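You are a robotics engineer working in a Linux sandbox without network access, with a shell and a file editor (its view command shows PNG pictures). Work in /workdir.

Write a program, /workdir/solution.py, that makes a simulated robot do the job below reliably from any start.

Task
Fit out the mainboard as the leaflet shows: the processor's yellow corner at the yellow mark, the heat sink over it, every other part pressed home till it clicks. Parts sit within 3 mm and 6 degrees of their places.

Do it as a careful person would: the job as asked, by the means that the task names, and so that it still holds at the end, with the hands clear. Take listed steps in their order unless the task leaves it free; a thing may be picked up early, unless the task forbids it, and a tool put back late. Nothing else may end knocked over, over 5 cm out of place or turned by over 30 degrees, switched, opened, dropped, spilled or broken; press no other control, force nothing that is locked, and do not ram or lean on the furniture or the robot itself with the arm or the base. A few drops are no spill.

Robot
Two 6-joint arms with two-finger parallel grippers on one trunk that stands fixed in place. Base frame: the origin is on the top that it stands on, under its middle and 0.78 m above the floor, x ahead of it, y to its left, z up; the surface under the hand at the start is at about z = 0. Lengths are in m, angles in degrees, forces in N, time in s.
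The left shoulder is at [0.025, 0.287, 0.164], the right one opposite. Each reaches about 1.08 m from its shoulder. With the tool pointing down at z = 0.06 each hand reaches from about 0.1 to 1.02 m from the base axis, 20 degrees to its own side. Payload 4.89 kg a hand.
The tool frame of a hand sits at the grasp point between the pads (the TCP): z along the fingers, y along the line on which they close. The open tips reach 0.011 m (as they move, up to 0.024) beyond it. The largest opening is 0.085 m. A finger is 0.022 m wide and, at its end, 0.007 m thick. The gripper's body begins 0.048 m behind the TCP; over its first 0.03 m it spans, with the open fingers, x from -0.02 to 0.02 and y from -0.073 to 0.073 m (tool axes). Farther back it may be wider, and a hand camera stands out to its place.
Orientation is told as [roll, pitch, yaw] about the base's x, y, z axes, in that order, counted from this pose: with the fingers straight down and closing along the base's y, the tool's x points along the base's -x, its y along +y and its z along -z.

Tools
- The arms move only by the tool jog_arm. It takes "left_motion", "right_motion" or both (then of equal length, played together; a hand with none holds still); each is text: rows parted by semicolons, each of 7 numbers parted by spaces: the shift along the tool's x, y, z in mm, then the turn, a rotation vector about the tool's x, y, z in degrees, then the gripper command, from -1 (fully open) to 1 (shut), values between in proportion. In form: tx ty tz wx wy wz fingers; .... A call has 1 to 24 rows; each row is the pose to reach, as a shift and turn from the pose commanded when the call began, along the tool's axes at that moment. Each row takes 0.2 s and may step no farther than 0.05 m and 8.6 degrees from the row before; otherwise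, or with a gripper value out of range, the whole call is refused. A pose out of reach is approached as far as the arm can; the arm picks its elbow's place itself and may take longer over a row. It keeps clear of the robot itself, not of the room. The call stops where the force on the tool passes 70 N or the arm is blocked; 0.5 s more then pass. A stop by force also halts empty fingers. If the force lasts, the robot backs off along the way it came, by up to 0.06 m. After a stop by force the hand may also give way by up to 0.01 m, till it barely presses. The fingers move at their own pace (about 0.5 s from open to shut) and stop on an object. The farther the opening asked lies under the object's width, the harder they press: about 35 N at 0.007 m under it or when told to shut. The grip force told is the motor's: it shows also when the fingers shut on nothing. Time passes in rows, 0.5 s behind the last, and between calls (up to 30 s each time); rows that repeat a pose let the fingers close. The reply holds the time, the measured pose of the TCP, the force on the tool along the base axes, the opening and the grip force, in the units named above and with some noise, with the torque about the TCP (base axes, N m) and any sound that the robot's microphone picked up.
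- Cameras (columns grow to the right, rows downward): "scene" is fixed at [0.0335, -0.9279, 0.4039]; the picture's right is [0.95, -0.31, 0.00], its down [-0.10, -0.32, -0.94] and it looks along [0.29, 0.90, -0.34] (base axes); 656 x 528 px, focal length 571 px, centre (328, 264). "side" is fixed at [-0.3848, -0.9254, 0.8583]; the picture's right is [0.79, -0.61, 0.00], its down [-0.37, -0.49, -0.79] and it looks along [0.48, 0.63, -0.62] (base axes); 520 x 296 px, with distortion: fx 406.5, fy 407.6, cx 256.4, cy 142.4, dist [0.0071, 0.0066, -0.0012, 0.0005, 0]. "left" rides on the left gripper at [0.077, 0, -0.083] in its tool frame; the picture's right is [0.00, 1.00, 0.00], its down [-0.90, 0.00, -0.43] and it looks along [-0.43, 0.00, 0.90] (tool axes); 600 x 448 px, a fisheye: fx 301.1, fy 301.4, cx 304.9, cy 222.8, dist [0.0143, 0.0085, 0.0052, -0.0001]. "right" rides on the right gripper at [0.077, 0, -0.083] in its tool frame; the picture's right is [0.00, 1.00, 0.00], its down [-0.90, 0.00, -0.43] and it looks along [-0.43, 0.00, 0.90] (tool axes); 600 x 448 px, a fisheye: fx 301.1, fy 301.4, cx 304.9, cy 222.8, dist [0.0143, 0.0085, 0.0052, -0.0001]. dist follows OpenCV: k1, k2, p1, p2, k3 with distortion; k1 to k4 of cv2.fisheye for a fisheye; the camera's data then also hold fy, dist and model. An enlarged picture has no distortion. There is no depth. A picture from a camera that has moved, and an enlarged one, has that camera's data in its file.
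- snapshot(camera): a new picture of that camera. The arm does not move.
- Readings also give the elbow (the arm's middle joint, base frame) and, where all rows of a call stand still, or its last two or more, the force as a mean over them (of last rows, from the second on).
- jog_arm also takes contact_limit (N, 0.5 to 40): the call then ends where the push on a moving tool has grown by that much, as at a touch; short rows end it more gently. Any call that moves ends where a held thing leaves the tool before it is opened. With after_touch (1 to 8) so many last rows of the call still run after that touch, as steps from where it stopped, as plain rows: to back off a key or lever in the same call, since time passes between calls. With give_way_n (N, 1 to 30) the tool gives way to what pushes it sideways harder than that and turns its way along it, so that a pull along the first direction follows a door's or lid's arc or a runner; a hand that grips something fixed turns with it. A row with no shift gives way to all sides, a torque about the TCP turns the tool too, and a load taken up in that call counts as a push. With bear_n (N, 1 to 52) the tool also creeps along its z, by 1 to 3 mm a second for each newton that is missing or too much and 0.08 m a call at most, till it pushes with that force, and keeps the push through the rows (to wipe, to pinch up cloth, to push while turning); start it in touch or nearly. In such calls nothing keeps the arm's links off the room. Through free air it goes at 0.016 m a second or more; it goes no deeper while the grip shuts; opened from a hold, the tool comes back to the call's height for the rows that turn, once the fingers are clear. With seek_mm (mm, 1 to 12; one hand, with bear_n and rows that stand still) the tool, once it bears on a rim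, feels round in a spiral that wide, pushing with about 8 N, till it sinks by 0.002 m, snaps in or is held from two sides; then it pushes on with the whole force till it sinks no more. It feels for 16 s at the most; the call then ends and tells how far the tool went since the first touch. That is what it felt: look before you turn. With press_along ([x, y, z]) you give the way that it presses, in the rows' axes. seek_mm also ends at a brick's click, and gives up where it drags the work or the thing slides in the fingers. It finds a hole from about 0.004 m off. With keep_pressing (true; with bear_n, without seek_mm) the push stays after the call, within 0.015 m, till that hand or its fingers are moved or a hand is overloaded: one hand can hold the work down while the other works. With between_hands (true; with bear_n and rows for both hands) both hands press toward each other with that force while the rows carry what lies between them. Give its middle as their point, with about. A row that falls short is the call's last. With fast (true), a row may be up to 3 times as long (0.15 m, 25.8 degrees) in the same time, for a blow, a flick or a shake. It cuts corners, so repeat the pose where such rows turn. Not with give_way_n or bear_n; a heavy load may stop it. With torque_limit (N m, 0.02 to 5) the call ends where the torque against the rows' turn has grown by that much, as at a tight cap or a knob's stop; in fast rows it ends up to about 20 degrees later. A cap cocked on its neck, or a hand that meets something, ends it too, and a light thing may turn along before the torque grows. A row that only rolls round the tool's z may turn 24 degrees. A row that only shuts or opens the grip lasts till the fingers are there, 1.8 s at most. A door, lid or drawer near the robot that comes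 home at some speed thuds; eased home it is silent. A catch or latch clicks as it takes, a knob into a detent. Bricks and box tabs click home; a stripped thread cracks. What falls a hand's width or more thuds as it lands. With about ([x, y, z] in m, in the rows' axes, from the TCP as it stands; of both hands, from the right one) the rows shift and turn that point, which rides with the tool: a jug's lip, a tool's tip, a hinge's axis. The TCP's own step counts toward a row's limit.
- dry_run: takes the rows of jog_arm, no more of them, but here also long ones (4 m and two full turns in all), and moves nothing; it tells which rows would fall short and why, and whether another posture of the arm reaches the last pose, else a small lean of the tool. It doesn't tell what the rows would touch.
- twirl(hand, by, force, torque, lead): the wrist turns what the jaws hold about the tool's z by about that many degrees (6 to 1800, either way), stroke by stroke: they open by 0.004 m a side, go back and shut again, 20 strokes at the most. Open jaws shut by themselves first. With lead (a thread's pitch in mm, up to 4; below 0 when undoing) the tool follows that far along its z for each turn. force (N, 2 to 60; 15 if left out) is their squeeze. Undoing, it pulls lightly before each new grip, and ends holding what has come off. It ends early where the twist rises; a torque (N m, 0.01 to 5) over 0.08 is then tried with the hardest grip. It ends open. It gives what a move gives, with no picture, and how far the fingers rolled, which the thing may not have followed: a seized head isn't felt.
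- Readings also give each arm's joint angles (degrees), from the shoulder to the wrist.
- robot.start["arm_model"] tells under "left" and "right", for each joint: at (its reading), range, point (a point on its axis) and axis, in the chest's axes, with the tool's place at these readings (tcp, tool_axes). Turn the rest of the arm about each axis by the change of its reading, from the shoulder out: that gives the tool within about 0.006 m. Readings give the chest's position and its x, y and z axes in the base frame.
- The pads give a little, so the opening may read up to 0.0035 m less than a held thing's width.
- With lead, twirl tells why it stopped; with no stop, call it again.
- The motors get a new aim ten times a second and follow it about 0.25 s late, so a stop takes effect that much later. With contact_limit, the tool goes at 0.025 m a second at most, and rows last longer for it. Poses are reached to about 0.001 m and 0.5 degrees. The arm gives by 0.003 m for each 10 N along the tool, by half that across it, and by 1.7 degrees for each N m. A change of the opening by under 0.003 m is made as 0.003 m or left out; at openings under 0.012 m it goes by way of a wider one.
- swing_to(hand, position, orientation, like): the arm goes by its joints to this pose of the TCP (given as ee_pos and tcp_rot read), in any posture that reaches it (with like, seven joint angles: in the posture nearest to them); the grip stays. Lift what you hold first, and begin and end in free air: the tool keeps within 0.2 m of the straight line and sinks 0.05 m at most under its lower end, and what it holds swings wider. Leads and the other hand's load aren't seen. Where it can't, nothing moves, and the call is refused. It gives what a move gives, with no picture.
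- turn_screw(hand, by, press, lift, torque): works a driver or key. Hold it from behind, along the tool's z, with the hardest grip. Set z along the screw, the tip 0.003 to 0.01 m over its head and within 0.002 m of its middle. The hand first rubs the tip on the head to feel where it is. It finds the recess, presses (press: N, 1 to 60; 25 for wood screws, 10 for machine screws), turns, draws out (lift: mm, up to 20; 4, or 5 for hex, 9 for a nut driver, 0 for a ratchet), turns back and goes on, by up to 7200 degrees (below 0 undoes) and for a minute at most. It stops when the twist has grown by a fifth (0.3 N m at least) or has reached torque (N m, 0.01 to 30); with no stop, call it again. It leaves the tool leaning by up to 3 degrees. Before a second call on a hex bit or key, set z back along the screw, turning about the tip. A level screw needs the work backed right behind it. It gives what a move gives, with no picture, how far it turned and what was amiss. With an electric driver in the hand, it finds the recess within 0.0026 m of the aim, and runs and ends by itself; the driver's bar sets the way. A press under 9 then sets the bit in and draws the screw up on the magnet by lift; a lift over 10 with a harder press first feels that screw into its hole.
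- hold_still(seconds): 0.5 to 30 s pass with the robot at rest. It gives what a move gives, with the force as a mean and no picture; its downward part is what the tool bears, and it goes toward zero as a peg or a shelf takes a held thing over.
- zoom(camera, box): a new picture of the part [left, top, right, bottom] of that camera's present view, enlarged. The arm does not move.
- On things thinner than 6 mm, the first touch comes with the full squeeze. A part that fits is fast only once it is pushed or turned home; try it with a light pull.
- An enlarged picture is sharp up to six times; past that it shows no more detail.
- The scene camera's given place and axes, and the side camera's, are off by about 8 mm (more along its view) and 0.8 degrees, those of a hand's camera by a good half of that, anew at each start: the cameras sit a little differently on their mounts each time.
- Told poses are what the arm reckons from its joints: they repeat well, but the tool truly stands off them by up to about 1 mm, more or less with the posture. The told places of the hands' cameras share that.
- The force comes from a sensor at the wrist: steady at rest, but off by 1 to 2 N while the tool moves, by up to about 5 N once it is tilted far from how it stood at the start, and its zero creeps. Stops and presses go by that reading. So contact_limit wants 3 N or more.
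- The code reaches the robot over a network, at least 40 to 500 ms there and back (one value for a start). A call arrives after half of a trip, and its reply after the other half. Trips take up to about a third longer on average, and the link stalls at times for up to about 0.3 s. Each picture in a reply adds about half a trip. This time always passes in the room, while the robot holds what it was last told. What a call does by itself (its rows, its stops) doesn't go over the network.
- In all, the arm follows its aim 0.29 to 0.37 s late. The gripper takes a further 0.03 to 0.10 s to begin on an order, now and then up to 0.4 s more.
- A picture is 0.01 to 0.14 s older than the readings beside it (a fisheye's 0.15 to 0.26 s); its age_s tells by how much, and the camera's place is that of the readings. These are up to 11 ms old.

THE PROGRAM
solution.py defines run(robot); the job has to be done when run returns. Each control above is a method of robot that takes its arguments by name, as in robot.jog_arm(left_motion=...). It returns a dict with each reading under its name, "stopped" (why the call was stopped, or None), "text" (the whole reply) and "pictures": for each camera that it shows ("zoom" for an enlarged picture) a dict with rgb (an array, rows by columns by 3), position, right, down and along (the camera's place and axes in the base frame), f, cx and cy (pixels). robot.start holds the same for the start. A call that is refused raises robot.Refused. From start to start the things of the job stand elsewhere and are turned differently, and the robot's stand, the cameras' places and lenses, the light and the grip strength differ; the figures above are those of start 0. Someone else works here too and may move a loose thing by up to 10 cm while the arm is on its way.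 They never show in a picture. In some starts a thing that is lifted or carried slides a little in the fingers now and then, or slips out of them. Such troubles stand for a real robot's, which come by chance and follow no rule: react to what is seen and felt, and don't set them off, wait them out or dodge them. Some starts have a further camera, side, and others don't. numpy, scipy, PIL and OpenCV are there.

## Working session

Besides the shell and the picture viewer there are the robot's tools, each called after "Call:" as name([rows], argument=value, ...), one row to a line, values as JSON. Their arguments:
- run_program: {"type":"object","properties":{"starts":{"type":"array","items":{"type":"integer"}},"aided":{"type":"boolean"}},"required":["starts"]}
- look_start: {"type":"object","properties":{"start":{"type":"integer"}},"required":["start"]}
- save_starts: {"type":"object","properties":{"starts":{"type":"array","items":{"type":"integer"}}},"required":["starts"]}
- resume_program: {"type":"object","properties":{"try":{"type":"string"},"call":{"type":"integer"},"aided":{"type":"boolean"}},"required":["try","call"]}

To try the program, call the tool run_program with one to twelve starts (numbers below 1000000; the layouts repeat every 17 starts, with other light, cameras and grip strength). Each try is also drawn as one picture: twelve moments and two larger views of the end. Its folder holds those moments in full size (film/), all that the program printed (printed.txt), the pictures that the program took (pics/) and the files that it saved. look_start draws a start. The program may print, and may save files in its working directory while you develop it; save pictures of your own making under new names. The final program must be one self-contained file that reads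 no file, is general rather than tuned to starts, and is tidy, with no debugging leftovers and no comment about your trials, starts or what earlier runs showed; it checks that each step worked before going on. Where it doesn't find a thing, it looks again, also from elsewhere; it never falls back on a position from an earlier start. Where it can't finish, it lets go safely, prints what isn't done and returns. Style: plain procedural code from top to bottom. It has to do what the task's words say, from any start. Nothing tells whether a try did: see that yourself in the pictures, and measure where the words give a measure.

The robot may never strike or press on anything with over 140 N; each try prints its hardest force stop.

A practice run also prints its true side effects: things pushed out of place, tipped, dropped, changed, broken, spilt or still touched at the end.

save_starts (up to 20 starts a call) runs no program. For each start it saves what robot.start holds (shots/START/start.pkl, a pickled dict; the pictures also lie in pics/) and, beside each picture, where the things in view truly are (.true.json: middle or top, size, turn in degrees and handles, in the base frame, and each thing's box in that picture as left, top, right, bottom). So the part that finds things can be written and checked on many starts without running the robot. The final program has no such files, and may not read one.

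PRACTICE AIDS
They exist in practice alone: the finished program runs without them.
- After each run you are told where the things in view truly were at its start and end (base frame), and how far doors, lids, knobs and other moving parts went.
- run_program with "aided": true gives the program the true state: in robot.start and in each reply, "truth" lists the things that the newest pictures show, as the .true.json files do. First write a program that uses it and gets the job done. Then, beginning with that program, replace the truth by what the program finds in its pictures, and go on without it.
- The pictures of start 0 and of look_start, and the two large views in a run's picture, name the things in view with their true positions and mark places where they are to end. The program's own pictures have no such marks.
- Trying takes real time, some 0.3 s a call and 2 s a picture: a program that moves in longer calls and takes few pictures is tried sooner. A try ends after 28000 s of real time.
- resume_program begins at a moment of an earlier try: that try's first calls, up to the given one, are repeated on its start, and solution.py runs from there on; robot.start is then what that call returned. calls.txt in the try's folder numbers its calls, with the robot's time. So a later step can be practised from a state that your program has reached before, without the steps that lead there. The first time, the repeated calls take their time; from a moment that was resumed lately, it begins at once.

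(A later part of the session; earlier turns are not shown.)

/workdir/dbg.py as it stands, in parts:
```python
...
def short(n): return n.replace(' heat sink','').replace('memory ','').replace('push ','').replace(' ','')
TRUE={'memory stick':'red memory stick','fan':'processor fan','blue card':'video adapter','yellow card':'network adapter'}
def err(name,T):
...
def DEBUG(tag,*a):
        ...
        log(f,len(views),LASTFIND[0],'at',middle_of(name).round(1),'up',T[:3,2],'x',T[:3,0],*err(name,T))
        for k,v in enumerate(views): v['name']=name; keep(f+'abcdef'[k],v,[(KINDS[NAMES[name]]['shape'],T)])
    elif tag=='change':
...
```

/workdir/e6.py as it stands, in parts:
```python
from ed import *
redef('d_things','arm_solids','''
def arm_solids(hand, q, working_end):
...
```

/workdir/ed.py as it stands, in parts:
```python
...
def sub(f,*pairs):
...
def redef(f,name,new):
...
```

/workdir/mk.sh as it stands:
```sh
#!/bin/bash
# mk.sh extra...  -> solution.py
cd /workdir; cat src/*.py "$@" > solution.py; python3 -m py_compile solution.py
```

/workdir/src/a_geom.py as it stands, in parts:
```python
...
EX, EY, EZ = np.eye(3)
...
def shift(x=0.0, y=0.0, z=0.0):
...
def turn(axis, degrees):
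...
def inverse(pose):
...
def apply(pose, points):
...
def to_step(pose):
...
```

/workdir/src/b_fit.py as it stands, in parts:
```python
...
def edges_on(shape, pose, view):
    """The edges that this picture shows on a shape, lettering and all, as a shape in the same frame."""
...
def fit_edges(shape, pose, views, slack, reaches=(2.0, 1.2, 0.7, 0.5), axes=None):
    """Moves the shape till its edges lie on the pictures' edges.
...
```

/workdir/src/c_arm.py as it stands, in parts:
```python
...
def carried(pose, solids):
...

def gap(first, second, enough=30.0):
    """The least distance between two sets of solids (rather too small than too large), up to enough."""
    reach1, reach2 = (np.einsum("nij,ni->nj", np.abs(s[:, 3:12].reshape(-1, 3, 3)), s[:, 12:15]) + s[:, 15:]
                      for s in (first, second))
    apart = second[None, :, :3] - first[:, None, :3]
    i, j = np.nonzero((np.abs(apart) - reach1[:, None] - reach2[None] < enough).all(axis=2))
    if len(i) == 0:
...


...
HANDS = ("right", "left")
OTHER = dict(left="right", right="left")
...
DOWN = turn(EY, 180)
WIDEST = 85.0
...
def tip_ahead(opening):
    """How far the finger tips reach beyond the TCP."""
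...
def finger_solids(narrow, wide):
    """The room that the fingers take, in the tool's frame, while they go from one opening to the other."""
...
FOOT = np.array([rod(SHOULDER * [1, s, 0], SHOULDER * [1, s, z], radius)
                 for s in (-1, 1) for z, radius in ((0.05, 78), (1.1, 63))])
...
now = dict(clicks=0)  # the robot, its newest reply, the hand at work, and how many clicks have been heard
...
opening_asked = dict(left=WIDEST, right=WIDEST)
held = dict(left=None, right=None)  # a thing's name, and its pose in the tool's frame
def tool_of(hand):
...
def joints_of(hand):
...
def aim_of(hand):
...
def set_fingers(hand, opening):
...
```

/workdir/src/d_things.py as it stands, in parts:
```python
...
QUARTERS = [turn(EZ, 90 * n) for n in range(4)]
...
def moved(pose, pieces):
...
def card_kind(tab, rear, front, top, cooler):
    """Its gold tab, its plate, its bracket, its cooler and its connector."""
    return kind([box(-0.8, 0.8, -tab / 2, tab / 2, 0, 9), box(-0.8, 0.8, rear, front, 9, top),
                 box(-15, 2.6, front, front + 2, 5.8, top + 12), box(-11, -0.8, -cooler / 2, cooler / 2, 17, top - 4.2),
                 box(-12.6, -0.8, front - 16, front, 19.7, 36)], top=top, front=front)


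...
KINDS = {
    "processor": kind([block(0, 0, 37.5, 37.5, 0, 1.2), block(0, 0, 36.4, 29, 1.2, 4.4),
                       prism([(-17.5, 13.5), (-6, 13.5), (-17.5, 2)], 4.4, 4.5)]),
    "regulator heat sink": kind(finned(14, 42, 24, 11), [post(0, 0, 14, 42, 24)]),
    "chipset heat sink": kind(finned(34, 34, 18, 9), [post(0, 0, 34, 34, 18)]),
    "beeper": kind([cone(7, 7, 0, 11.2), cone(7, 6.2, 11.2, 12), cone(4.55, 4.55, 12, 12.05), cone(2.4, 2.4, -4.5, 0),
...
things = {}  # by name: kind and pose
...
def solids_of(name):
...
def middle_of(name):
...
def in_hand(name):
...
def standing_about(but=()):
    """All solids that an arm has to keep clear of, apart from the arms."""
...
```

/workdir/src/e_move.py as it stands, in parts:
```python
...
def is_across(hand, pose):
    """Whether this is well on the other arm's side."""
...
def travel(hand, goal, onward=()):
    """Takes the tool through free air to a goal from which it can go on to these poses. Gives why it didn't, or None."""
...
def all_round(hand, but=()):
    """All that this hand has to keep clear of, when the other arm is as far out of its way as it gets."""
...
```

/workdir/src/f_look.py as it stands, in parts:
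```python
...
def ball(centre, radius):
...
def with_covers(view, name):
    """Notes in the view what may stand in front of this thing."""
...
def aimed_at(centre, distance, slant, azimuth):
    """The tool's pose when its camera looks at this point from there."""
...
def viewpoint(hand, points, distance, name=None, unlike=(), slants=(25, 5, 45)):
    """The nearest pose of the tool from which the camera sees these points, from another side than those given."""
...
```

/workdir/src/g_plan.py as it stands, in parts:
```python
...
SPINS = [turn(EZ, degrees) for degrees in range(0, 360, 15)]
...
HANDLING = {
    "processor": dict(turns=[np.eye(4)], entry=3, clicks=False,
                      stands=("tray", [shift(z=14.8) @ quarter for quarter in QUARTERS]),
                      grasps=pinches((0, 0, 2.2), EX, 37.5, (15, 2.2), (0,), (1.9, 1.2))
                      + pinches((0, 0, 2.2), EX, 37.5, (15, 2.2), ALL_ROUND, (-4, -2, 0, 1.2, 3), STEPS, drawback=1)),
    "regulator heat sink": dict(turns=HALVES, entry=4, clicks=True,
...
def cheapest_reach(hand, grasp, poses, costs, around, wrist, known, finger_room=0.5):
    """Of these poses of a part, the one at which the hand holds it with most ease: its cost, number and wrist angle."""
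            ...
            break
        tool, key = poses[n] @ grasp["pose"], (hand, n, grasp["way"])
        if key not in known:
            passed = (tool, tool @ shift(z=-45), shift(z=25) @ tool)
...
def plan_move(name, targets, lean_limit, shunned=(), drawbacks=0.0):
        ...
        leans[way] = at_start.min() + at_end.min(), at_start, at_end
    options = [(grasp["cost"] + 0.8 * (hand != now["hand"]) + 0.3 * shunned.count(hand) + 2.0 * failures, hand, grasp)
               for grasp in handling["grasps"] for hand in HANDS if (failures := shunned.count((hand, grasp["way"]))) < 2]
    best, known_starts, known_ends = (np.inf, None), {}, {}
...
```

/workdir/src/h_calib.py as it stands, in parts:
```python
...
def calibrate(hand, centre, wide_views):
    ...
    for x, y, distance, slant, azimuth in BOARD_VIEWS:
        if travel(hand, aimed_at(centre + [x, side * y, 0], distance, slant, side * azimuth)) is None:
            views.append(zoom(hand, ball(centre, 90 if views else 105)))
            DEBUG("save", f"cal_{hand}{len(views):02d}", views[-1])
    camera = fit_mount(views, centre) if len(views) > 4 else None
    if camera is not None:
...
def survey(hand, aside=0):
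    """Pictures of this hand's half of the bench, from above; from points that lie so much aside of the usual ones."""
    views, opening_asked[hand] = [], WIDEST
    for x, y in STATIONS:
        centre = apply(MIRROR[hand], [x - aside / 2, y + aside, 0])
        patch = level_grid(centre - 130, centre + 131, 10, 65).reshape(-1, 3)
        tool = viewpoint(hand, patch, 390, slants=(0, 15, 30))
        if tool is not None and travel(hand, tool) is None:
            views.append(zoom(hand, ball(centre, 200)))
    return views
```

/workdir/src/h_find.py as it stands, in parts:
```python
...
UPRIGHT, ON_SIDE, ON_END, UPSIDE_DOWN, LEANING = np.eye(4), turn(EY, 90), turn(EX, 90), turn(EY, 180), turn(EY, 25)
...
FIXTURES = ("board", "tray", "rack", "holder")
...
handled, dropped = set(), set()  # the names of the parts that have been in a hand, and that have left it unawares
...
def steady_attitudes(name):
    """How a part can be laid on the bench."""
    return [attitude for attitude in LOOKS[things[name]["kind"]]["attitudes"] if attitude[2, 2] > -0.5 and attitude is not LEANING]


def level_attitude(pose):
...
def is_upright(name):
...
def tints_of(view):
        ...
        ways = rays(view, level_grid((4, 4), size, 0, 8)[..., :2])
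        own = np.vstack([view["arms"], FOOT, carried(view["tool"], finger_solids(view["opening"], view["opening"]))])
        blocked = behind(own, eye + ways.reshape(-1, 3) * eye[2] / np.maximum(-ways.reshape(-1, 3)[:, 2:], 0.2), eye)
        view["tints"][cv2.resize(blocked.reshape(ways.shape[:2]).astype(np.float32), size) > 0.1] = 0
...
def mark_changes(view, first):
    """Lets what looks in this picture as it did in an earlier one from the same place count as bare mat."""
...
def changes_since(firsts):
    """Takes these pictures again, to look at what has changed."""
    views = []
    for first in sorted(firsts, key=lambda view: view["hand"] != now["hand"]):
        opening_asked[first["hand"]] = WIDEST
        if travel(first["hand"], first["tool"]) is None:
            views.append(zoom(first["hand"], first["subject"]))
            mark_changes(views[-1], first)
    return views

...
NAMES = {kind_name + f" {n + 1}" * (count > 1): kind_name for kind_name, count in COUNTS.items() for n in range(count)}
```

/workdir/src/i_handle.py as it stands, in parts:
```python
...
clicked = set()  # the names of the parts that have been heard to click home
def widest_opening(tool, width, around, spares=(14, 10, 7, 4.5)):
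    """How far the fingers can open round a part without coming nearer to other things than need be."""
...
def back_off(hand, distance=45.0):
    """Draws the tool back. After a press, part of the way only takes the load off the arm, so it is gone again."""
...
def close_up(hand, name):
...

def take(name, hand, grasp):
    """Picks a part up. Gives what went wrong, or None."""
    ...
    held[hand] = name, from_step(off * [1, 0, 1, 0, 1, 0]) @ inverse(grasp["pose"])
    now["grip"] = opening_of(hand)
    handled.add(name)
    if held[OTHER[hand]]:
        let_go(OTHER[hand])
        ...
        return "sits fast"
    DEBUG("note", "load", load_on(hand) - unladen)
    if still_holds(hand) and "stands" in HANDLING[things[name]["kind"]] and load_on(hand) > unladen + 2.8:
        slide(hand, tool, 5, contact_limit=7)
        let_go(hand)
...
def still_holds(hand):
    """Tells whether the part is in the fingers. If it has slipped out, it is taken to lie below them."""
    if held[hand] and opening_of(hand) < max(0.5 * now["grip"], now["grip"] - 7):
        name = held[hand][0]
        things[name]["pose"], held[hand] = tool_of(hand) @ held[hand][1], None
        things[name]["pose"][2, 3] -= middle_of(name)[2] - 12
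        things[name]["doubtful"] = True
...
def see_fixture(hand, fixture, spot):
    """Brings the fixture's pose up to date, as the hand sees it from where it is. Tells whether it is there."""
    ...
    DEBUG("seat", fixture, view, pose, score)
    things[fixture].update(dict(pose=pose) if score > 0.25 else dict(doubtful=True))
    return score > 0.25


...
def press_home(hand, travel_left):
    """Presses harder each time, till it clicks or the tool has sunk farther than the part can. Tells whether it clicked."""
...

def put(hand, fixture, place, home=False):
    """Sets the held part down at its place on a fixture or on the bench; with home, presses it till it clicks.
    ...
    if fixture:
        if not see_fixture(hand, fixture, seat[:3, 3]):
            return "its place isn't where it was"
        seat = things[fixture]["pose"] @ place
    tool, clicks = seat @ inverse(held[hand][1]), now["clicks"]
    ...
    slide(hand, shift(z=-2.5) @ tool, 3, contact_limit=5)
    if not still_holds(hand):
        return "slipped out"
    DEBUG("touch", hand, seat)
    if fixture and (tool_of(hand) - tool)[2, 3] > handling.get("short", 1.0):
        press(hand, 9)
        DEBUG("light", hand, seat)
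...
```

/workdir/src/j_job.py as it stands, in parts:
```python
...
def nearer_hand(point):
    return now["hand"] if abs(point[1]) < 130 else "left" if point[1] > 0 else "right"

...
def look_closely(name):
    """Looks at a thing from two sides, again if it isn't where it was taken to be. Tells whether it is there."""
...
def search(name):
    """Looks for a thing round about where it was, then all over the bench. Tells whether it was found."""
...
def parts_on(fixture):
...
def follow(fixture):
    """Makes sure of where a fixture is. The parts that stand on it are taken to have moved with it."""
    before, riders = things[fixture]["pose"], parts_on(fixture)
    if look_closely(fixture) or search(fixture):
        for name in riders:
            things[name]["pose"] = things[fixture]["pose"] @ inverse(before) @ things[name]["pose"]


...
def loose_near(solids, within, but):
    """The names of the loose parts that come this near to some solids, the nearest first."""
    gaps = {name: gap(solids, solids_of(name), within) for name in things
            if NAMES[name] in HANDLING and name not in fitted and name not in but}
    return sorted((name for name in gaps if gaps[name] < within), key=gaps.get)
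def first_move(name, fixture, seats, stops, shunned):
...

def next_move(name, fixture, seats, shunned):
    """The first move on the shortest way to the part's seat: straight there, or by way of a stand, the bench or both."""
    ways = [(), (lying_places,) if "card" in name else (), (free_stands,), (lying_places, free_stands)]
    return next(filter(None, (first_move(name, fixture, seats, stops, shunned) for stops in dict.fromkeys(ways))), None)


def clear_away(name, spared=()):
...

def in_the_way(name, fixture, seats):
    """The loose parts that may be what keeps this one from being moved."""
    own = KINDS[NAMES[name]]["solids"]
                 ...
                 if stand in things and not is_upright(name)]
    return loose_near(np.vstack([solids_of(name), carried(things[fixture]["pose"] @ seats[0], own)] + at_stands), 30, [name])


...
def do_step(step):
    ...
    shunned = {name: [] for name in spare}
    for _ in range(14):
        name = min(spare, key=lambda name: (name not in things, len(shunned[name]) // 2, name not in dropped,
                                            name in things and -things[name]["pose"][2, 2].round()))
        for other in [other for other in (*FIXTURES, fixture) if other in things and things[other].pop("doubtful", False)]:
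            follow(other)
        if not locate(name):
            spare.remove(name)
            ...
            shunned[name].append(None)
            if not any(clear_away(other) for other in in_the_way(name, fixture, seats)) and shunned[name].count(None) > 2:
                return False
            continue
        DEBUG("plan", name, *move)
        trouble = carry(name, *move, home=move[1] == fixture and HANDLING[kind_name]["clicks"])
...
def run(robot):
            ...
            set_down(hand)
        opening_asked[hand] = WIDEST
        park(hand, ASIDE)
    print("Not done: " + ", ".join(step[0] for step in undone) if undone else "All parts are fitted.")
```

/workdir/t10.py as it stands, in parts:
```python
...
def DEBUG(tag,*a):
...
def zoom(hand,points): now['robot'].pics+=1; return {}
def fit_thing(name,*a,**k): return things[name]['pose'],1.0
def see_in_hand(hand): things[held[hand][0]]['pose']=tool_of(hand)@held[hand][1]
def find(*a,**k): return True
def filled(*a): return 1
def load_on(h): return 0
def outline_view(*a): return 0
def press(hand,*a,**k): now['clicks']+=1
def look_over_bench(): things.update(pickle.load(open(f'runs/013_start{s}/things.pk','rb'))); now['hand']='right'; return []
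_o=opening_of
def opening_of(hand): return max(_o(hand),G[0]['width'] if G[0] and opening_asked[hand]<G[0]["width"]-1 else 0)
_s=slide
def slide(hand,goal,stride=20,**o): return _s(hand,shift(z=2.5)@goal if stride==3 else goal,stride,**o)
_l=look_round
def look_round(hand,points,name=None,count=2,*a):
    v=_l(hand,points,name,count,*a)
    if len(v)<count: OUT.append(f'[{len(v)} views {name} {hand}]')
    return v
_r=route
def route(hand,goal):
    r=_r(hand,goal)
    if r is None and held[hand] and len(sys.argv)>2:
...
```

```bash
cd /workdir && python3 - <<'E'
from ed import *
# (a) slides
redef('i_handle','see_in_hand','''
def see_in_hand(hand):
    """Brings what is known of the held part's place in the fingers up to date.

    It may have slid: the edges that it showed when it was gripped tell how far, and its shape tells the rest.
    """
    name, tool = held[hand][0], tool_of(hand)
    pads = tool @ shift(z=15)
    before = things[name]["pose"] = tool @ held[hand][1]
    view = with_covers(close_up(hand, name), name)
    starts = [shift(z=-down) @ pads @ shift(aside) @ turn(EY, swing) @ inverse(pads) @ before
              for down in (0, 3, 6, 9) for aside in (0, 2.5, -2.5) for swing in (0, 7, -7, 16, -16)[:3 if aside else 5]]
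    slid, _ = best_fit(now["edges"], starts, [view], (1, 0.2, 1.2, 0.7, 3, 0.7), pads, 0.88)
    pose, score = fit_edges(KINDS[NAMES[name]]["shape"], slid, [view], (0.5, 0.15, 0.7, 0.5, 2, 0.5), axes=pads)
    DEBUG("note", "slid", to_step(inverse(pads) @ slid @ inverse(before) @ pads).round(1), _, len(now["edges"]["points"]))
    DEBUG("hand", name, view, pose, score)
    things[name]["pose"] = pose
    held[hand] = name, inverse(tool) @ pose
''')
redef('f_look','fit_thing','''
def best_fit(shape, starts, views, slack, axes, favour, reaches=(2.0, 1.2, 0.7, 0.5)):
    """The best pose, with its score, of a shape fitted from the first of these poses on and, with less favour, from the rest."""
    fits = [fit_edges(shape, start, views, slack, reaches, axes) for start in starts]
    return fits[np.argmax([score * (favour if number else 1) for number, (_, score) in enumerate(fits)])]


def fit_thing(name, views, slack, axes, starts=(), favour=0.65, **options):
    """Fits a thing to these views, from its known pose on and from these others."""
    return best_fit(KINDS[things[name]["kind"]]["shape"], [things[name]["pose"], *starts],
                    [with_covers(view, name) for view in views], slack, axes, favour, **options)
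''')
sub('f_look','''def look_round(hand''','''def look_from(hand, tool, subject):
    """A list with an enlarged picture of these points from this pose of the tool; empty if the hand doesn't get there."""
    if not held[hand]:
        opening_asked[hand] = WIDEST
    return [zoom(hand, subject)] if tool is not None and travel(hand, tool) is None else []


def look_round(hand''','''        opening_asked[hand] = WIDEST
        if travel(hand, tool) is None:
            views.append(zoom(hand, ball(centre, 1.15 * radius + 10)))
''','''        views += look_from(hand, tool, ball(centre, 1.15 * radius + 10))
''')
sub('h_calib','''        if travel(hand, aimed_at(centre + [x, side * y, 0], distance, slant, side * azimuth)) is None:
            views.append(zoom(hand, ball(centre, 90 if views else 105)))
            DEBUG("save", f"cal_{hand}{len(views):02d}", views[-1])
''','''        tool = aimed_at(centre + [x, side * y, 0], distance, slant, side * azimuth)
        views += look_from(hand, tool, ball(centre, 90 if views else 105))
''','''    views, opening_asked[hand] = [], WIDEST
''','''    views = []
''','''        tool = viewpoint(hand, patch, 390, slants=(0, 15, 30))
        if tool is not None and travel(hand, tool) is None:
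            views.append(zoom(hand, ball(centre, 200)))
''','''        views += look_from(hand, viewpoint(hand, patch, 390, slants=(0, 15, 30)), ball(centre, 200))
''')
sub('h_find','''        opening_asked[first["hand"]] = WIDEST
        if travel(first["hand"], first["tool"]) is None:
            views.append(zoom(first["hand"], first["subject"]))
            mark_changes(views[-1], first)
''','''        for view in look_from(first["hand"], first["tool"], first["subject"]):
            mark_changes(view, first)
            views.append(view)
''','''        own = np.vstack([view["arms"], FOOT, carried(view["tool"], finger_solids(view["opening"], view["opening"]))])
''','''        own = np.vstack([view["arms"], FOOT, carried(view["tool"], finger_solids(view["opening"], view["opening"]))])
''','''    """How a part can be laid on the bench."""
    return [attitude for''','''    """How a part can be laid on the bench."""
    if "card" in name:
        return [inverse(ON_SIDE) @ turn(EZ, KINDS[name]["slope"])]
    return [attitude for''')
sub('d_things','''top=top, front=front)''','''top=top, front=front,
                slope=np.degrees(4 / (front + cooler / 2)))''','''    """Its gold tab, its plate, its bracket, its cooler and its connector."""''','''    """Its gold tab, its plate, its bracket, its cooler and its connector. It lies on bracket and cooler, at a slope."""''')
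sub('i_handle','''    now["grip"] = opening_of(hand)
    handled.add(name)
''','''    things[name]["pose"] = tool_of(hand) @ held[hand][1]
    view = with_covers(close_up(hand, name), name)
    DEBUG("save", "ref", view)
    now.update(grip=opening_of(hand), edges=edges_on(KINDS[NAMES[name]]["shape"], things[name]["pose"], view))
    handled.add(name)
''','''    DEBUG("note", "load", load_on(hand) - unladen)
    if still_holds(hand) and "stands" in HANDLING[things[name]["kind"]] and load_on(hand) > unladen + 2.8:
''','''    if still_holds(hand) and stand_comes_along(hand, name, unladen):
''','''def take(name, hand, grasp):''','''def stand_comes_along(hand, name, unladen):
    """Whether the stand from which a part has just been lifted hangs on it."""
    stands = [stand for stand in FIXTURES[1:] if stand in things and gap(solids_of(name), solids_of(stand), 2) < 2]
    if not stands or "stands" not in HANDLING[NAMES[name]]:
        return False
    load = load_on(hand) - unladen
    DEBUG("note", "load", load)
    return load > 3 or load > 1.4 and not see_fixture(hand, stands[0], things[name]["pose"][:3, 3])


def take(name, hand, grasp):''','''    things[fixture].update(dict(pose=pose) if score > 0.25 else dict(doubtful=True))
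    return score > 0.25
''','''    if score > 0.25:
        things[fixture]["pose"] = pose
    return score > 0.25
''','''def put(hand, fixture, place, home=False):''','''def put(hand, fixture, place, home=False, checked=False):''','''        if not see_fixture(hand, fixture, seat[:3, 3]):
            return "its place isn't where it was"
''','''        if not (see_fixture(hand, fixture, seat[:3, 3]) or fixture == "board" or checked):
            return put(hand, fixture, place, home, True) if follow(fixture) else "its place is gone"
''','''    name = held[hand][0]
    handling = HANDLING[things[name]["kind"]]
    entry, seat''','''    if not still_holds(hand):
        return "slipped out"
    name = held[hand][0]
    handling = HANDLING[things[name]["kind"]]
    entry, seat''')
redef('i_handle','push_in','''
def hover_tips(name, spots, pinched=False):
    """Brings the finger tips of a hand over one of these poses on a part, shut or ready to pinch its edge.

    Gives the hand and the tool's pose at that spot, or None and None.
    """
    tips = dict(pose=DOWN @ shift(z=-tip_ahead(0)), width=0, way=None)
    for hand in (now["hand"], OTHER[now["hand"]]):
        costs = 2.0 * (joints_of(hand)[5] > 999) + np.zeros(len(spots))
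        number = cheapest_reach(hand, tips, shift(z=1.5) @ spots, costs, all_round(hand, [name]), joints_of(hand)[5], {})[1]
        if number is not None:
            tool = spots[number] @ tips["pose"]
            opening_asked[hand] = widest_opening(tool, 3, standing_about([name]), (22, 14, 8)) if pinched else 0
            if travel(hand, shift(z=15) @ tool) is None:
                return hand, tool
    return None, None


def push_in(name, seat):
    """Presses a part that is in its seat home with the finger tips; a card is pinched upright by its edge for that.

    Tells whether it clicked.
    """
    form, pinched = KINDS[things[name]["kind"]], "card" in name
    top = form["top"] - 2.8 if pinched else form["middle"][2] + form["size"][2] / 2 - 0.1
    spots = shift(z=(things[name]["pose"] - seat)[2, 3] + top) @ seat @ np.array(QUARTERS[1::2] if pinched else SPINS)
    hand, tool = hover_tips(name, spots, pinched)
    if hand is None:
        return False
    clicks, opening = now["clicks"], opening_asked[hand]
    slide(hand, tool if pinched else shift(z=-3) @ tool, 5, contact_limit=5)
    DEBUG("tips", hand)
    set_fingers(hand, 0)
    DEBUG("shut", hand)
    if now["clicks"] == clicks:
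        press_home(hand, HANDLING[things[name]["kind"]]["entry"])
    set_fingers(hand, opening / 2)
    back_off(hand)
    return now["clicks"] > clicks


def drag(name):
    """Draws a part that the fingers can't get round toward free room, with their tips on its top. Tells whether it did."""
    heights = apply(things[name]["pose"], KINDS[NAMES[name]]["shape"]["corners"])[:, 2]
    hand, tool = hover_tips(name, shift(*middle_of(name)[:2], heights.max()) @ np.array(SPINS))
    if hand is None:
        return False
    around = standing_about([name])
    around = around[around[:, 2] + extents(around)[:, 2] > heights.min() + 2]
    moving = np.vstack([solids_of(name), carried(shift(z=1) @ tool, finger_solids(0, 0))])
    steps = np.array([[shift(*length * spin[:3, 0]) for length in range(0, 46, 5)] for spin in SPINS])
    rooms = np.array([[gap(carried(step, moving), around, 22) for step in way] for way in steps])
    rooms[np.minimum.accumulate(rooms, axis=1) < min(rooms[0, 0], 1) - 0.7] = -99
    step = steps[np.unravel_index(np.argmax(rooms + 0.1 * rooms.clip(-2, 22).cumsum(axis=1) / np.arange(1, 11) - 0.02 * np.arange(10)), rooms.shape)]
    slide(hand, shift(z=-8) @ tool, 4, contact_limit=4)
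    DEBUG("drag", hand)
    slide(hand, step @ aim_of(hand), 3, bear_n=6)
    DEBUG("dragged", hand)
    back_off(hand)
    things[name]["pose"] = step @ things[name]["pose"]
    return np.linalg.norm(step[:3, 3]) > 0
'''.replace('''        costs = 2.0 * (joints_of(hand)[5] > 999) + np.zeros(len(spots))
        number = cheapest_reach(hand, tips, shift(z=1.5) @ spots, costs, all_round(hand, [name]), joints_of(hand)[5], {})[1]
''','''        number = cheapest_reach(hand, tips, shift(z=1.5) @ spots, np.zeros(len(spots)), all_round(hand, [name]),
                                joints_of(hand)[5], {})[1]
''').replace('''    step = steps[np.unravel_index(np.argmax(rooms + 0.1 * rooms.clip(-2, 22).cumsum(axis=1) / np.arange(1, 11) - 0.02 * np.arange(10)), rooms.shape)]
''','''    step = steps[np.unravel_index(np.argmax(rooms - 0.2 * np.arange(10)), rooms.shape)]
'''))
sub('c_arm','''def gap(first''','''def extents(solids):
    """How far each solid reaches from its middle along x, y and z."""
    return np.einsum("nij,ni->nj", np.abs(solids[:, 3:12].reshape(-1, 3, 3)), solids[:, 12:15]) + solids[:, 15:]


def gap(first''','''    reach1, reach2 = (np.einsum("nij,ni->nj", np.abs(s[:, 3:12].reshape(-1, 3, 3)), s[:, 12:15]) + s[:, 15:]
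                      for s in (first, second))
''','','''reach1[:, None] - reach2[None] <''','''extents(first)[:, None] - extents(second)[None] <''')
sub('g_plan','''(hand, n, grasp["way"])
''','''(hand, n, grasp["way"], *grasp["pose"][:3, 3] // 8)
''','''    options = [(grasp["cost"] + 0.8 * (hand != now["hand"]) + 0.3 * shunned.count(hand) + 2.0 * failures, hand, grasp)
''','''    awkward = {hand: 0.8 * (hand != now["hand"]) + 1.5 * is_across(hand, starts[0]) + 0.5 * shunned.count(hand) for hand in HANDS}
    options = [(grasp["cost"] + awkward[hand] + 2.0 * failures, hand, grasp)
''')
sub('j_job','''    return now["hand"] if abs(point[1]) < 130 else''','''    return now["hand"] if abs(point[1]) < 130 or held[now["hand"]] else''',
'''    """Makes sure of where a fixture is. The parts that stand on it are taken to have moved with it."""
    before, riders = things[fixture]["pose"], parts_on(fixture)
    if look_closely(fixture) or search(fixture):
        for name in riders:
            things[name]["pose"] = things[fixture]["pose"] @ inverse(before) @ things[name]["pose"]
''','''    """Makes sure of where a fixture is, and tells whether it is there. What stands on it is taken to have moved with it."""
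    before, riders = things[fixture]["pose"], parts_on(fixture)
    found = look_closely(fixture) or search(fixture)
    for name in riders:
        things[name]["pose"] = things[fixture]["pose"] @ inverse(before) @ things[name]["pose"]
    return found
''','''if NAMES[name] in HANDLING and name not in fitted and name not in but}''','''if NAMES[name] in HANDLING and name not in fitted and name not in but and not in_hand(name)}''',
'''def next_move(name, fixture, seats, shunned):
    """The first move on the shortest way to the part's seat: straight there, or by way of a stand, the bench or both."""
    ways = [(), (lying_places,) if "card" in name else (), (free_stands,), (lying_places, free_stands)]
    return next(filter(None, (first_move(name, fixture, seats, stops, shunned) for stops in dict.fromkeys(ways))), None)
''','''def next_move(name, fixture, seats, shunned, bench_first):
    """The first move on the shortest way to the part's seat: straight there, or by way of a stand, the bench or both."""
    ways = [(), (free_stands,), (lying_places, free_stands)]
    ways.insert(1 if bench_first else 3, (lying_places,))
    return next(filter(None, (first_move(name, fixture, seats, stops, shunned) for stops in ways)), None)
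''','''    for _ in range(14):''','''    for attempt in range(24):''','''        for other in [other for other in (*FIXTURES, fixture) if other in things and things[other].pop("doubtful", False)]:
            follow(other)
''','','''shunned[name])
        if move is None and lies''','''shunned[name], "card" in name and attempt % 5 < 2)
        if move is None and lies''','''            if not any(clear_away(other) for other in in_the_way(name, fixture, seats)) and shunned[name].count(None) > 2:
                return False
            continue
''','''            if not make_room(name, fixture, seats) and shunned[name].count(None) > 2:
                return False
            continue
''','''def in_the_way(name, fixture, seats):
    """The loose parts that may be what keeps this one from being moved."""''','''def make_room(name, fixture, seats):
    """Moves a loose part that may be what keeps this one from being moved, or else drags this one. Tells whether it did."""''',
'''    return loose_near(np.vstack([solids_of(name), carried(things[fixture]["pose"] @ seats[0], own)] + at_stands), 30, [name])
''','''    needed = np.vstack([solids_of(name), carried(things[fixture]["pose"] @ seats[0], own)] + at_stands)
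    return (any(clear_away(other) for other in loose_near(needed, 30, [name]))
            or (name in dropped or not is_upright(name)) and drag(name))
''')
sub('dbg.py',"for k,v in enumerate(views): v['name']","for k,v in enumerate(views[:6]): v['name']")
E
cat >> t10.py <<'E'
E
sed -i 's/^def load_on(h): return 0/def load_on(h): return 0\ndef edges_on(*a): return 0\ndef with_covers(v,n): return v/' t10.py
python3 - <<'E'
exec(open('/workdir/lib.py').read())
for n in ('yellow card','blue card'):
    T=steady_attitudes(n)[0]; z=apply(T,KINDS[n]['shape']['corners'])[:,2].reshape(-1,8).min(1); print(T[2,:3],z-z.min())
E
cat par.sh; time ./par.sh t10.py 6 5 3 7
```

```text
[ 1.   -0.06  0.  ] [16.51 14.3   0.    6.63  2.52]
[ 1.   -0.04  0.  ] [15.56 14.26  0.    5.66  2.47]
#!/bin/bash
# par.sh script starts...
f=$1; shift; printf '%s\n' "$@" | OMP_NUM_THREADS=1 OPENBLAS_NUM_THREADS=1 xargs -P2 -n1 python3 $f
All parts are fitted.
5 calls 396 pics 179 clock 873 cpu 52 regulator1>None(r-45) chipset>None(r-150) chipset>None(r60) beeper>tray(r-30) pin1>tray(r-60) pin2>tray(l-60) pin3>None(r-90) pin3>tray(r-60) pin4>tray(r-60) yellowcard>None(l90) yellowcard>boar(l70) bluecard>boar(l60)
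All parts are fitted.
6 calls 403 pics 179 clock 894 cpu 54 regulator1>None(l60) regulator2>None(r45) beeper>tray(r45) pin1>tray(r-60) pin2>tray(r-60) pin3>None(l-90) pin3>tray(r-60) pin4>None(r-90) pin4>tray(r-60) yellowcard>boar(l60) bluecard>None(l80) bluecard>boar(l30)
All parts are fitted.
3 calls 370 pics 167 clock 844 cpu 40 regulator1>None(l-60) beeper>None(r-135) beeper>tray(l30) pin1>tray(r-60) pin2>tray(r-60) pin3>tray(r-60) pin4>tray(r-60) yellowcard>boar(r70) bluecard>boar(l70)
All parts are fitted.
7 calls 426 pics 187 clock 944 cpu 64 regulator1>None(l-45) chipset>None(r-135) chipset>None(r-45) beeper>tray(r45) pin1>None(r-90) pin1>tray(r60) pin2>tray(r60) pin3>None(l-90) pin3>tray(l-60) pin4>None(l-90) pin4>tray(r-45) yellowcard>boar(l70) bluecard>None(l110) bluecard>boar(l30)
real	2m0.352s
user	3m32.720s
sys	0m0.246s
```

```bash
cd /workdir && sed -i 's/turn(EZ, KINDS\[name\]\["slope"\])/turn(EZ, -KINDS[name]["slope"])/' src/h_find.py && python3 - <<'E'
exec(open('/workdir/lib.py').read())
for n in ('yellow card','blue card'):
    T=steady_attitudes(n)[0]; z=apply(T,KINDS[n]['shape']['corners'])[:,2].reshape(-1,8).min(1); print(T[2,:3],z-z.min())
E
time ./par.sh t10.py 0 1 2 4 5 6 7 8 9 10 11 | grep -v "^All" | sed 's/pin[0-9]>tray([a-z0-9-]*) //g'; cat xdrop.py x2.py
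```

```text
[1.   0.06 0.  ] [9.88 8.73 0.01 0.   1.42]
[1.   0.04 0.  ] [9.9  8.96 0.   0.   1.83]
1 calls 416 pics 183 clock 921 cpu 53 regulator1>None(r-60) regulator2>None(r-105) regulator2>None(r60) beeper>tray(r-30) pin2>None(r-90) pin3>None(r-90) yellowcard>None(l70) yellowcard>boar(r70) bluecard>boar(r70)
0 calls 388 pics 179 clock 826 cpu 71 regulator1>None(r45) regulator2>None(r-45) beeper>None(r-90) beeper>tray(r-45) pin2>None(r-90) pin4>None(l-90) yellowcard>boar(r70) bluecard>boar(l0)
2 calls 392 pics 179 clock 853 cpu 56 regulator1>None(l-60) regulator2>None(r60) beeper>tray(r45) pin1>None(r-75) pin3>None(r-90) yellowcard>boar(l70) bluecard>None(l90) bluecard>boar(l70)
4 calls 373 pics 171 clock 820 cpu 54 regulator2>None(l-60) beeper>tray(r-45) pin2>None(r-90) pin4>None(r-135) yellowcard>boar(l30) bluecard>boar(l60)
5 calls 396 pics 179 clock 872 cpu 48 regulator1>None(r-45) chipset>None(r-150) chipset>None(r60) beeper>tray(r-30) pin3>None(r-90) yellowcard>None(l90) yellowcard>boar(l70) bluecard>boar(l60)
6 calls 403 pics 179 clock 894 cpu 54 regulator1>None(l60) regulator2>None(r45) beeper>tray(r45) pin3>None(l-90) pin4>None(r-90) yellowcard>boar(l60) bluecard>None(l80) bluecard>boar(l30)
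7 calls 426 pics 187 clock 944 cpu 62 regulator1>None(l-45) chipset>None(r-135) chipset>None(r-45) beeper>tray(r45) pin1>None(r-90) pin3>None(l-90) pin4>None(l-90) yellowcard>boar(l70) bluecard>None(l110) bluecard>boar(l30)
8 calls 406 pics 179 clock 921 cpu 51 regulator1>None(r60) regulator2>None(r-105) regulator2>None(r-45) beeper>tray(l-30) pin4>None(l-90) yellowcard>boar(l70) bluecard>None(l100) bluecard>boar(l30)
9 calls 396 pics 182 clock 843 cpu 54 regulator1>None(r-30) chipset>None(r-135) chipset>None(r-60) beeper>None(r-90) beeper>tray(r30) pin3>None(r-90) bluecard>None(l90) yellowcard>boar(l60) bluecard>boar(l70)
10 calls 434 pics 187 clock 983 cpu 58 regulator1>None(r-120) regulator1>None(l-60) regulator2>None(r210) regulator2>None(l300) beeper>tray(r-45) pin1>None(r-90) pin3>None(r-90) yellowcard>boar(r70) bluecard>None(l0) bluecard>boar(l30)
11 calls 342 pics 163 clock 734 cpu 39 regulator1>None(r45) beeper>tray(r45) yellowcard>boar(l70) bluecard>boar(l30)

_travel=travel; DROPPED={}; RNG=np.random.default_rng(5)
def travel(hand,goal,onward=()):
    if held[hand] and abs(goal[1,3]-things['board']['pose'][1,3])<150 and goal[2,3]<125 and NAMES[held[hand][0]] not in DROPPED and NAMES[held[hand][0]] in DROPS:
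        k=NAMES[held[hand][0]]; DROPPED[k]=1; rows=route(hand,goal)
        if rows:
            n=max(1,int(len(rows)*DROPS[k])); jog(hand,rows[:n]); log('INDUCED',k,n,len(rows),tool_of(hand)[:3,3].round(0))
            w=opening_of(hand); set_fingers(hand,min(85,w+16)); set_fingers(hand,0); return 'the held thing left the tool'
    return _travel(hand,goal,onward)
DROPS={}
def run(robot):
    now.update(robot=robot, reply=robot.start, hand=None)
    look_over_bench(); DROPS.update(PLANS[START[0]]); done=set()
    for step in JOB:
        if step[0] in DROPS and step[0] not in done:
            done.add(step[0]); ok=do_step(step); DEBUG("note","DONE" if ok else "FAILED",step[0]); print(step[0],ok,end='; ')
PLANS={3:{'processor':.75,'regulator heat sink':.7,'memory stick':.4},4:{'chipset heat sink':.75,'beeper':.8,'coin cell':.75},
5:{'memory stick':.7,'yellow card':.7,'coin cell':.5},6:{'round heat sink':.7,'push pin':.8,'fan':.7}}
real	5m17.010s
user	10m5.266s
sys	0m0.712s
```

```bash
cd /workdir
./mk.sh dbg.py xcache.py && python3 -c "import ast;ast.parse(open('solution.py').read())" && cat sumlog.py cl.sh
```

```text
import sys,glob,re
run=sys.argv[1]
for d in sorted(glob.glob(f'runs/{run}_start*'),key=lambda d:int(d.split('start')[1])):
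    L=open(d+'/log.txt').read().split('\n')[:-1]; done=sum('DONE' in l for l in L)
    print('##',d[5:],'done',done,L[-1][:8],open(d+'/printed.txt').read().strip().split('\n')[-1][:90] if glob.glob(d+'/printed.txt') else '')
    out=[]
    for i,l in enumerate(L):
        m=re.search(r'_hand_\S+ moved \[(.*?)\]',l)
        big=m and max(abs(float(x)) for x in m.group(1).split())>2
        low=re.search(r'_(pre|hand|seat|seated)_.*score 0\.[0-3]',l)
        if re.search(r'TROUBLE|!!|searching|no move|put failed|setting down|sought|blocked|missing \[.+\]|NONE|INDUCED',l) and 'sank and' not in l and not re.search(r'fell short .. .* ..$',l) or big or low or ' tips ' in l and 'coincell' not in ''.join(L[i-8:i]):
            out.append('    '+re.sub(r'\s+',' ',l.replace('the commanded pose is now the measured one','').replace('note ',''))[:130])
    n=int(sys.argv[2]) if len(sys.argv)>2 else 10
    print('\n'.join(out[:n])+(f'\n    ... {len(out)-n} more' if len(out)>n else ''),end='\n' if out else '')
#!/bin/bash
# compact log
sed -E 's/the commanded pose is now the measured one//; s/ +/ /g; s/\[ /[/g; s/ \]/]/g' "$@" | cut -c1-${W:-170}
```

Call:
run_program(starts=[12,13,14,5], aided=true)

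```text
start 12: the program crashed; ended at 212 s after 177 calls; force stops 0; side effects: mainboard leaflet on the floor; picture: runs/023_start12/film.png
truly, at the start (base frame, m): processor middle [0.23, -0.222, 0.017], turned -90.0 degrees; round heat sink middle [0.434, -0.216, 0.018], turned 90.0 degrees; chipset heat sink middle [0.389, -0.464, 0.009], turned -78.0 degrees; regulator heat sink middle [0.292, -0.203, 0.015], turned -120.0 degrees; regulator heat sink middle [0.374, -0.3, 0.011], turned 152.0 degrees; coin cell middle [0.23, -0.28, 0.017], turned -90.0 degrees; beeper middle [0.316, -0.304, 0.015], turned -106.0 degrees; red memory stick middle [0.184, 0.302, 0.026], turned -88.0 degrees; red memory stick middle [0.185, 0.275, 0.026], turned -88.0 degrees; red memory stick middle [0.186, 0.248, 0.026], turned -88.0 degrees; red memory stick middle [0.186, 0.221, 0.026], turned -88.0 degrees; push pin middle [0.379, -0.357, 0.007], turned -85.0 degrees; push pin middle [0.111, 0.005, 0.007], turned -171.0 degrees; push pin middle [0.158, -0.14, 0.007], turned -76.0 degrees; push pin middle [0.322, -0.243, 0.015], turned -60.0 degrees; processor fan middle [0.545, -0.336, 0.008], turned -140.0 degrees
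truly, at the end (base frame, m): processor middle [0.23, -0.222, 0.017], turned -90.0 degrees; round heat sink middle [0.434, -0.216, 0.018], turned 90.0 degrees; chipset heat sink middle [0.389, -0.464, 0.009], turned -78.0 degrees; regulator heat sink middle [0.292, -0.203, 0.015], turned -120.0 degrees; regulator heat sink middle [0.374, -0.3, 0.011], turned 152.0 degrees; coin cell middle [0.23, -0.28, 0.017], turned -90.0 degrees; beeper middle [0.316, -0.304, 0.015], turned -106.0 degrees; red memory stick middle [0.184, 0.302, 0.026], turned -88.0 degrees; red memory stick middle [0.185, 0.275, 0.026], turned -88.0 degrees; red memory stick middle [0.186, 0.248, 0.026], turned -88.0 degrees; red memory stick middle [0.186, 0.221, 0.026], turned -88.0 degrees; push pin middle [0.379, -0.357, 0.007], turned -85.0 degrees; push pin middle [0.111, 0.005, 0.007], turned -171.0 degrees; push pin middle [0.158, -0.14, 0.007], turned -76.0 degrees; push pin middle [0.322, -0.243, 0.015], turned -60.0 degrees; processor fan middle [0.545, -0.336, 0.008], turned -140.0 degrees
Traceback (most recent call last):
  File "solution.py", line 2203, in run
    missing = look_over_bench()
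  File "solution.py", line 2291, in look_over_bench
    if c is None: return _lob()
                         ~~~~^^
  File "solution.py", line 1931, in look_over_bench
    if not calibrate(hand, centre, views[hand]):
           ~~~~~~~~~^^^^^^^^^^^^^^^^^^^^^^^^^^^
  File "solution.py", line 1227, in calibrate
    camera = fit_mount(views, centre) if len(views) > 4 else None
             ~~~~~~~~~^^^^^^^^^^^^^^^
  File "solution.py", line 1188, in fit_mount
    rows = feature_tracks(views, centre)
  File "solution.py", line 1160, in feature_tracks
    (places, descriptions, pixels), *others = [features(view, grid) for view in views]
                                               ~~~~~~~~^^^^^^^^^^^^
  File "solution.py", line 1154, in features
    return places, descriptions, sample(pixels, places)
                                 ~~~~~~^^^^^^^^^^^^^^^^
  File "solution.py", line 170, in sample
    grid = pixels.reshape(pixels.shape[0], -1, 2).astype(np.float32)
           ~~~~~~~~~~~~~~^^^^^^^^^^^^^^^^^^^^^^^^
ValueError: cannot reshape array of size 0 into shape (0,newaxis,2)

start 13: the program ran to its end; ended at 234 s after 160 calls; force stops 0; side effects: none; picture: runs/023_start13/film.png
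truly, at the start (base frame, m): processor middle [0.28, -0.272, 0.017], turned -90.0 degrees; round heat sink middle [0.485, -0.295, 0.018], turned -90.0 degrees; chipset heat sink middle [0.132, -0.272, 0.009], turned -67.0 degrees; regulator heat sink middle [0.409, -0.253, 0.013], turned -95.0 degrees; regulator heat sink middle [0.335, -0.406, 0.015], turned 84.0 degrees; coin cell middle [0.28, -0.33, 0.017], turned -90.0 degrees; beeper middle [0.486, -0.501, 0.007], turned 143.0 degrees; red memory stick middle [0.249, 0.262, 0.026], turned -100.0 degrees; red memory stick middle [0.244, 0.236, 0.026], turned -100.0 degrees; red memory stick middle [0.24, 0.209, 0.026], turned -100.0 degrees; red memory stick middle [0.235, 0.182, 0.026], turned -100.0 degrees; push pin middle [0.492, -0.437, 0.007], turned 101.0 degrees; push pin middle [0.251, -0.234, 0.007], turned -92.0 degrees; push pin middle [0.694, -0.347, 0.007], turned 26.0 degrees; push pin middle [0.159, -0.333, 0.007], turned 157.0 degrees; processor fan middle [0.574, -0.355, 0.008], turned 1.0 degrees
truly, at the end (base frame, m): processor middle [0.28, -0.272, 0.017], turned -90.0 degrees; round heat sink middle [0.485, -0.295, 0.018], turned -90.0 degrees; chipset heat sink middle [0.132, -0.272, 0.009], turned -67.0 degrees; regulator heat sink middle [0.409, -0.253, 0.013], turned -95.0 degrees; regulator heat sink middle [0.335, -0.406, 0.015], turned 84.0 degrees; coin cell middle [0.28, -0.33, 0.017], turned -90.0 degrees; beeper middle [0.486, -0.501, 0.007], turned 143.0 degrees; red memory stick middle [0.249, 0.262, 0.026], turned -100.0 degrees; red memory stick middle [0.244, 0.236, 0.026], turned -100.0 degrees; red memory stick middle [0.24, 0.209, 0.026], turned -100.0 degrees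; red memory stick middle [0.235, 0.182, 0.026], turned -100.0 degrees; push pin middle [0.492, -0.437, 0.007], turned 101.0 degrees; push pin middle [0.251, -0.234, 0.007], turned -92.0 degrees; push pin middle [0.694, -0.347, 0.007], turned 26.0 degrees; push pin middle [0.159, -0.333, 0.007], turned 157.0 degrees; processor fan middle [0.574, -0.355, 0.008], turned 1.0 degrees
Not done: processor, regulator heat sink, regulator heat sink, chipset heat sink, beeper, coin cell, memory stick, memory stick, memory stick, memory stick, round heat sink, push pin, push pin, push pin, push pin, fan, yellow card, blue card

start 14: the program ran to its end; ended at 381 s after 241 calls; force stops 0; side effects: none; picture: runs/023_start14/film.png
truly, at the start (base frame, m): processor middle [0.28, -0.222, 0.017], turned -90.0 degrees; round heat sink middle [0.49, -0.24, 0.018], turned -73.0 degrees; chipset heat sink middle [0.147, -0.216, 0.009], turned 48.0 degrees; regulator heat sink middle [0.388, -0.164, 0.007], turned -142.0 degrees; regulator heat sink middle [0.321, -0.34, 0.015], turned -179.0 degrees; coin cell middle [0.28, -0.28, 0.017], turned -90.0 degrees; beeper middle [0.243, -0.423, 0.007], turned -148.0 degrees; red memory stick middle [0.308, 0.266, 0.026], turned -87.0 degrees; red memory stick middle [0.309, 0.239, 0.026], turned -87.0 degrees; red memory stick middle [0.31, 0.212, 0.026], turned -87.0 degrees; red memory stick middle [0.311, 0.185, 0.026], turned -87.0 degrees; push pin middle [0.179, -0.011, 0.007], turned -115.0 degrees; push pin middle [0.169, -0.329, 0.007], turned -83.0 degrees; push pin middle [0.186, -0.083, 0.007], turned -82.0 degrees; push pin middle [0.289, -0.162, 0.007], turned -157.0 degrees; processor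 fan middle [0.446, -0.421, 0.008], turned -173.0 degrees
truly, at the end (base frame, m): processor middle [0.28, -0.222, 0.017], turned -90.0 degrees; round heat sink middle [0.49, -0.24, 0.018], turned -73.0 degrees; chipset heat sink middle [0.147, -0.216, 0.009], turned 48.0 degrees; regulator heat sink middle [0.388, -0.164, 0.007], turned -142.0 degrees; regulator heat sink middle [0.321, -0.34, 0.015], turned -179.0 degrees; coin cell middle [0.28, -0.28, 0.017], turned -90.0 degrees; beeper middle [0.243, -0.423, 0.007], turned -148.0 degrees; red memory stick middle [0.308, 0.266, 0.026], turned -87.0 degrees; red memory stick middle [0.309, 0.239, 0.026], turned -87.0 degrees; red memory stick middle [0.31, 0.212, 0.026], turned -87.0 degrees; red memory stick middle [0.311, 0.185, 0.026], turned -87.0 degrees; push pin middle [0.179, -0.011, 0.007], turned -115.0 degrees; push pin middle [0.169, -0.329, 0.007], turned -83.0 degrees; push pin middle [0.186, -0.083, 0.007], turned -82.0 degrees; push pin middle [0.289, -0.162, 0.007], turned -157.0 degrees; processor fan middle [0.446, -0.421, 0.008], turned -173.0 degrees
Not done: processor, regulator heat sink, regulator heat sink, chipset heat sink, beeper, coin cell, memory stick, memory stick, memory stick, memory stick, round heat sink, push pin, push pin, push pin, push pin, fan, yellow card, blue card

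start 5: the program ran to its end; ended at 1871 s after 1072 calls; force stops 0; side effects: none; picture: runs/023_start5/film.png
truly, at the start (base frame, m): processor middle [0.273, -0.312, 0.017], turned -90.0 degrees; round heat sink middle [0.49, -0.336, 0.018], turned -83.0 degrees; chipset heat sink middle [0.152, -0.533, 0.009], turned 150.0 degrees; regulator heat sink middle [0.324, -0.34, 0.02], turned -90.0 degrees; regulator heat sink middle [0.334, -0.404, 0.015], turned 6.0 degrees; coin cell middle [0.273, -0.37, 0.017], turned -90.0 degrees; beeper middle [0.188, -0.352, 0.007], turned -169.0 degrees; red memory stick middle [0.249, 0.164, 0.026], turned -98.0 degrees; red memory stick middle [0.246, 0.137, 0.026], turned -98.0 degrees; red memory stick middle [0.242, 0.11, 0.026], turned -98.0 degrees; red memory stick middle [0.238, 0.084, 0.026], turned -98.0 degrees; push pin middle [0.146, -0.113, 0.007], turned 68.0 degrees; push pin middle [0.258, -0.533, 0.007], turned 146.0 degrees; push pin middle [0.51, -0.478, 0.007], turned 57.0 degrees; push pin middle [0.462, -0.544, 0.007], turned 130.0 degrees; processor fan middle [0.585, -0.441, 0.008], turned -160.0 degrees
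truly, at the end (base frame, m): processor middle [0.395, -0.1, 0.019], turned -90.0 degrees; round heat sink middle [0.395, -0.1, 0.039], turned -90.0 degrees; chipset heat sink middle [0.28, -0.18, 0.023], turned -90.0 degrees; regulator heat sink middle [0.46, -0.074, 0.026], turned -90.0 degrees; regulator heat sink middle [0.46, -0.126, 0.026], turned 90.0 degrees; coin cell middle [0.266, -0.126, 0.019], turned -91.0 degrees; beeper middle [0.304, -0.146, 0.022], turned 64.0 degrees; red memory stick middle [0.39, -0.012, 0.032], turned -90.0 degrees; red memory stick middle [0.39, -0.188, 0.032], turned -90.0 degrees; red memory stick middle [0.39, -0.035, 0.032], turned -90.0 degrees; red memory stick middle [0.39, -0.166, 0.032], turned -90.0 degrees; push pin middle [0.355, -0.14, 0.032], turned 119.0 degrees; push pin middle [0.355, -0.06, 0.032], turned 3.0 degrees; push pin middle [0.435, -0.06, 0.032], turned 173.0 degrees; push pin middle [0.435, -0.14, 0.032], turned 59.0 degrees; processor fan middle [0.395, -0.1, 0.059], turned -90.0 degrees
All parts are fitted.
```

```bash
cd /workdir && for s in 12 13 14; do echo "## $s"; ./cl.sh runs/023_start$s/log.txt | head -40; ls runs/023_start$s | head -5; done
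```

```text
## 12
[64] find board [0.46, 0.46, 0.46]
[64] find leaflet [0.33, 0.24, 0.22]
calls.txt
film
film.png
log.txt
pics
## 13
[58] find board [0.45, 0.45, 0.43]
[58] find leaflet [0.34, 0.31, 0.28]
[110] find board [0.45, 0.45, 0.43]
[110] find round heat sink [0.43, 0.43, 0.43]
[110] find tray [0.42, 0.42, 0.42]
[110] find fan [0.46, 0.43, 0.41]
[110] find push pin 1 [0.37, 0.35, 0.35]
[110] find push pin 2 [0.37, 0.35, 0.35]
[110] find push pin 3 [0.37, 0.35, 0.35]
[110] find push pin 4 [0.37, 0.35, 0.35]
[110] find board [0.43, 0.43, 0.34]
[110] find round heat sink [0.43, 0.43, 0.43]
[110] find tray [0.43, 0.43, 0.43]
[110] find push pin 1 [0.37, 0.35, 0.35]
[110] find push pin 2 [0.37, 0.35, 0.35]
[110] find push pin 3 [0.37, 0.35, 0.35]
[110] find push pin 4 [0.37, 0.35, 0.35]
[202] find board [0.43, 0.43, 0.43]
[202] find round heat sink [0.42, 0.42, 0.42]
[202] find tray [0.5, 0.5, 0.5]
[202] find push pin 1 [0.48, 0.48, 0.44]
[202] find push pin 2 [0.39, 0.35, 0.35]
[202] find push pin 3 [0.39, 0.35, 0.35]
[202] find push pin 4 [0.39, 0.35, 0.35]
[202] find board [0.43, 0.43, 0.43]
[202] find round heat sink [0.42, 0.42, 0.42]
[202] find push pin 2 [0.39, 0.35, 0.35]
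[202] find push pin 3 [0.39, 0.35, 0.35]
[202] find push pin 4 [0.39, 0.35, 0.35]
[202] note missing ['board', 'round heat sink', 'push pin 2', 'push pin 3', 'push pin 4']
001_sur.pkl
002_sur.pkl
003_sur.pkl
004_sur.pkl
005_sur.pkl
## 14
[72] find board [0.43, 0.43, 0.43]
[72] find leaflet [0.42, 0.38, 0.38]
[243] find board [0.43, 0.43, 0.43]
[243] find yellow card [0.49, 0.49, 0.49]
[243] find rack [0.46, 0.46, 0.46]
[243] find holder [0.5, 0.5, 0.5]
[243] find push pin 3 [0.46, 0.46, 0.4]
[243] find push pin 4 [0.4, 0.36, 0.34]
[243] find beeper [0.54, 0.52, 0.47]
[243] find board [0.4, 0.39, 0.33]
[243] find push pin 4 [0.4, 0.36, 0.34]
[347] find board [0.38, 0.35, 0.28]
[347] find board [0.38, 0.35, 0.28]
[347] note missing ['board']
001_sur.pkl
002_sur.pkl
003_sur.pkl
004_sur.pkl
005_sur.pkl
```

View /workdir/runs/023_start12/film.png

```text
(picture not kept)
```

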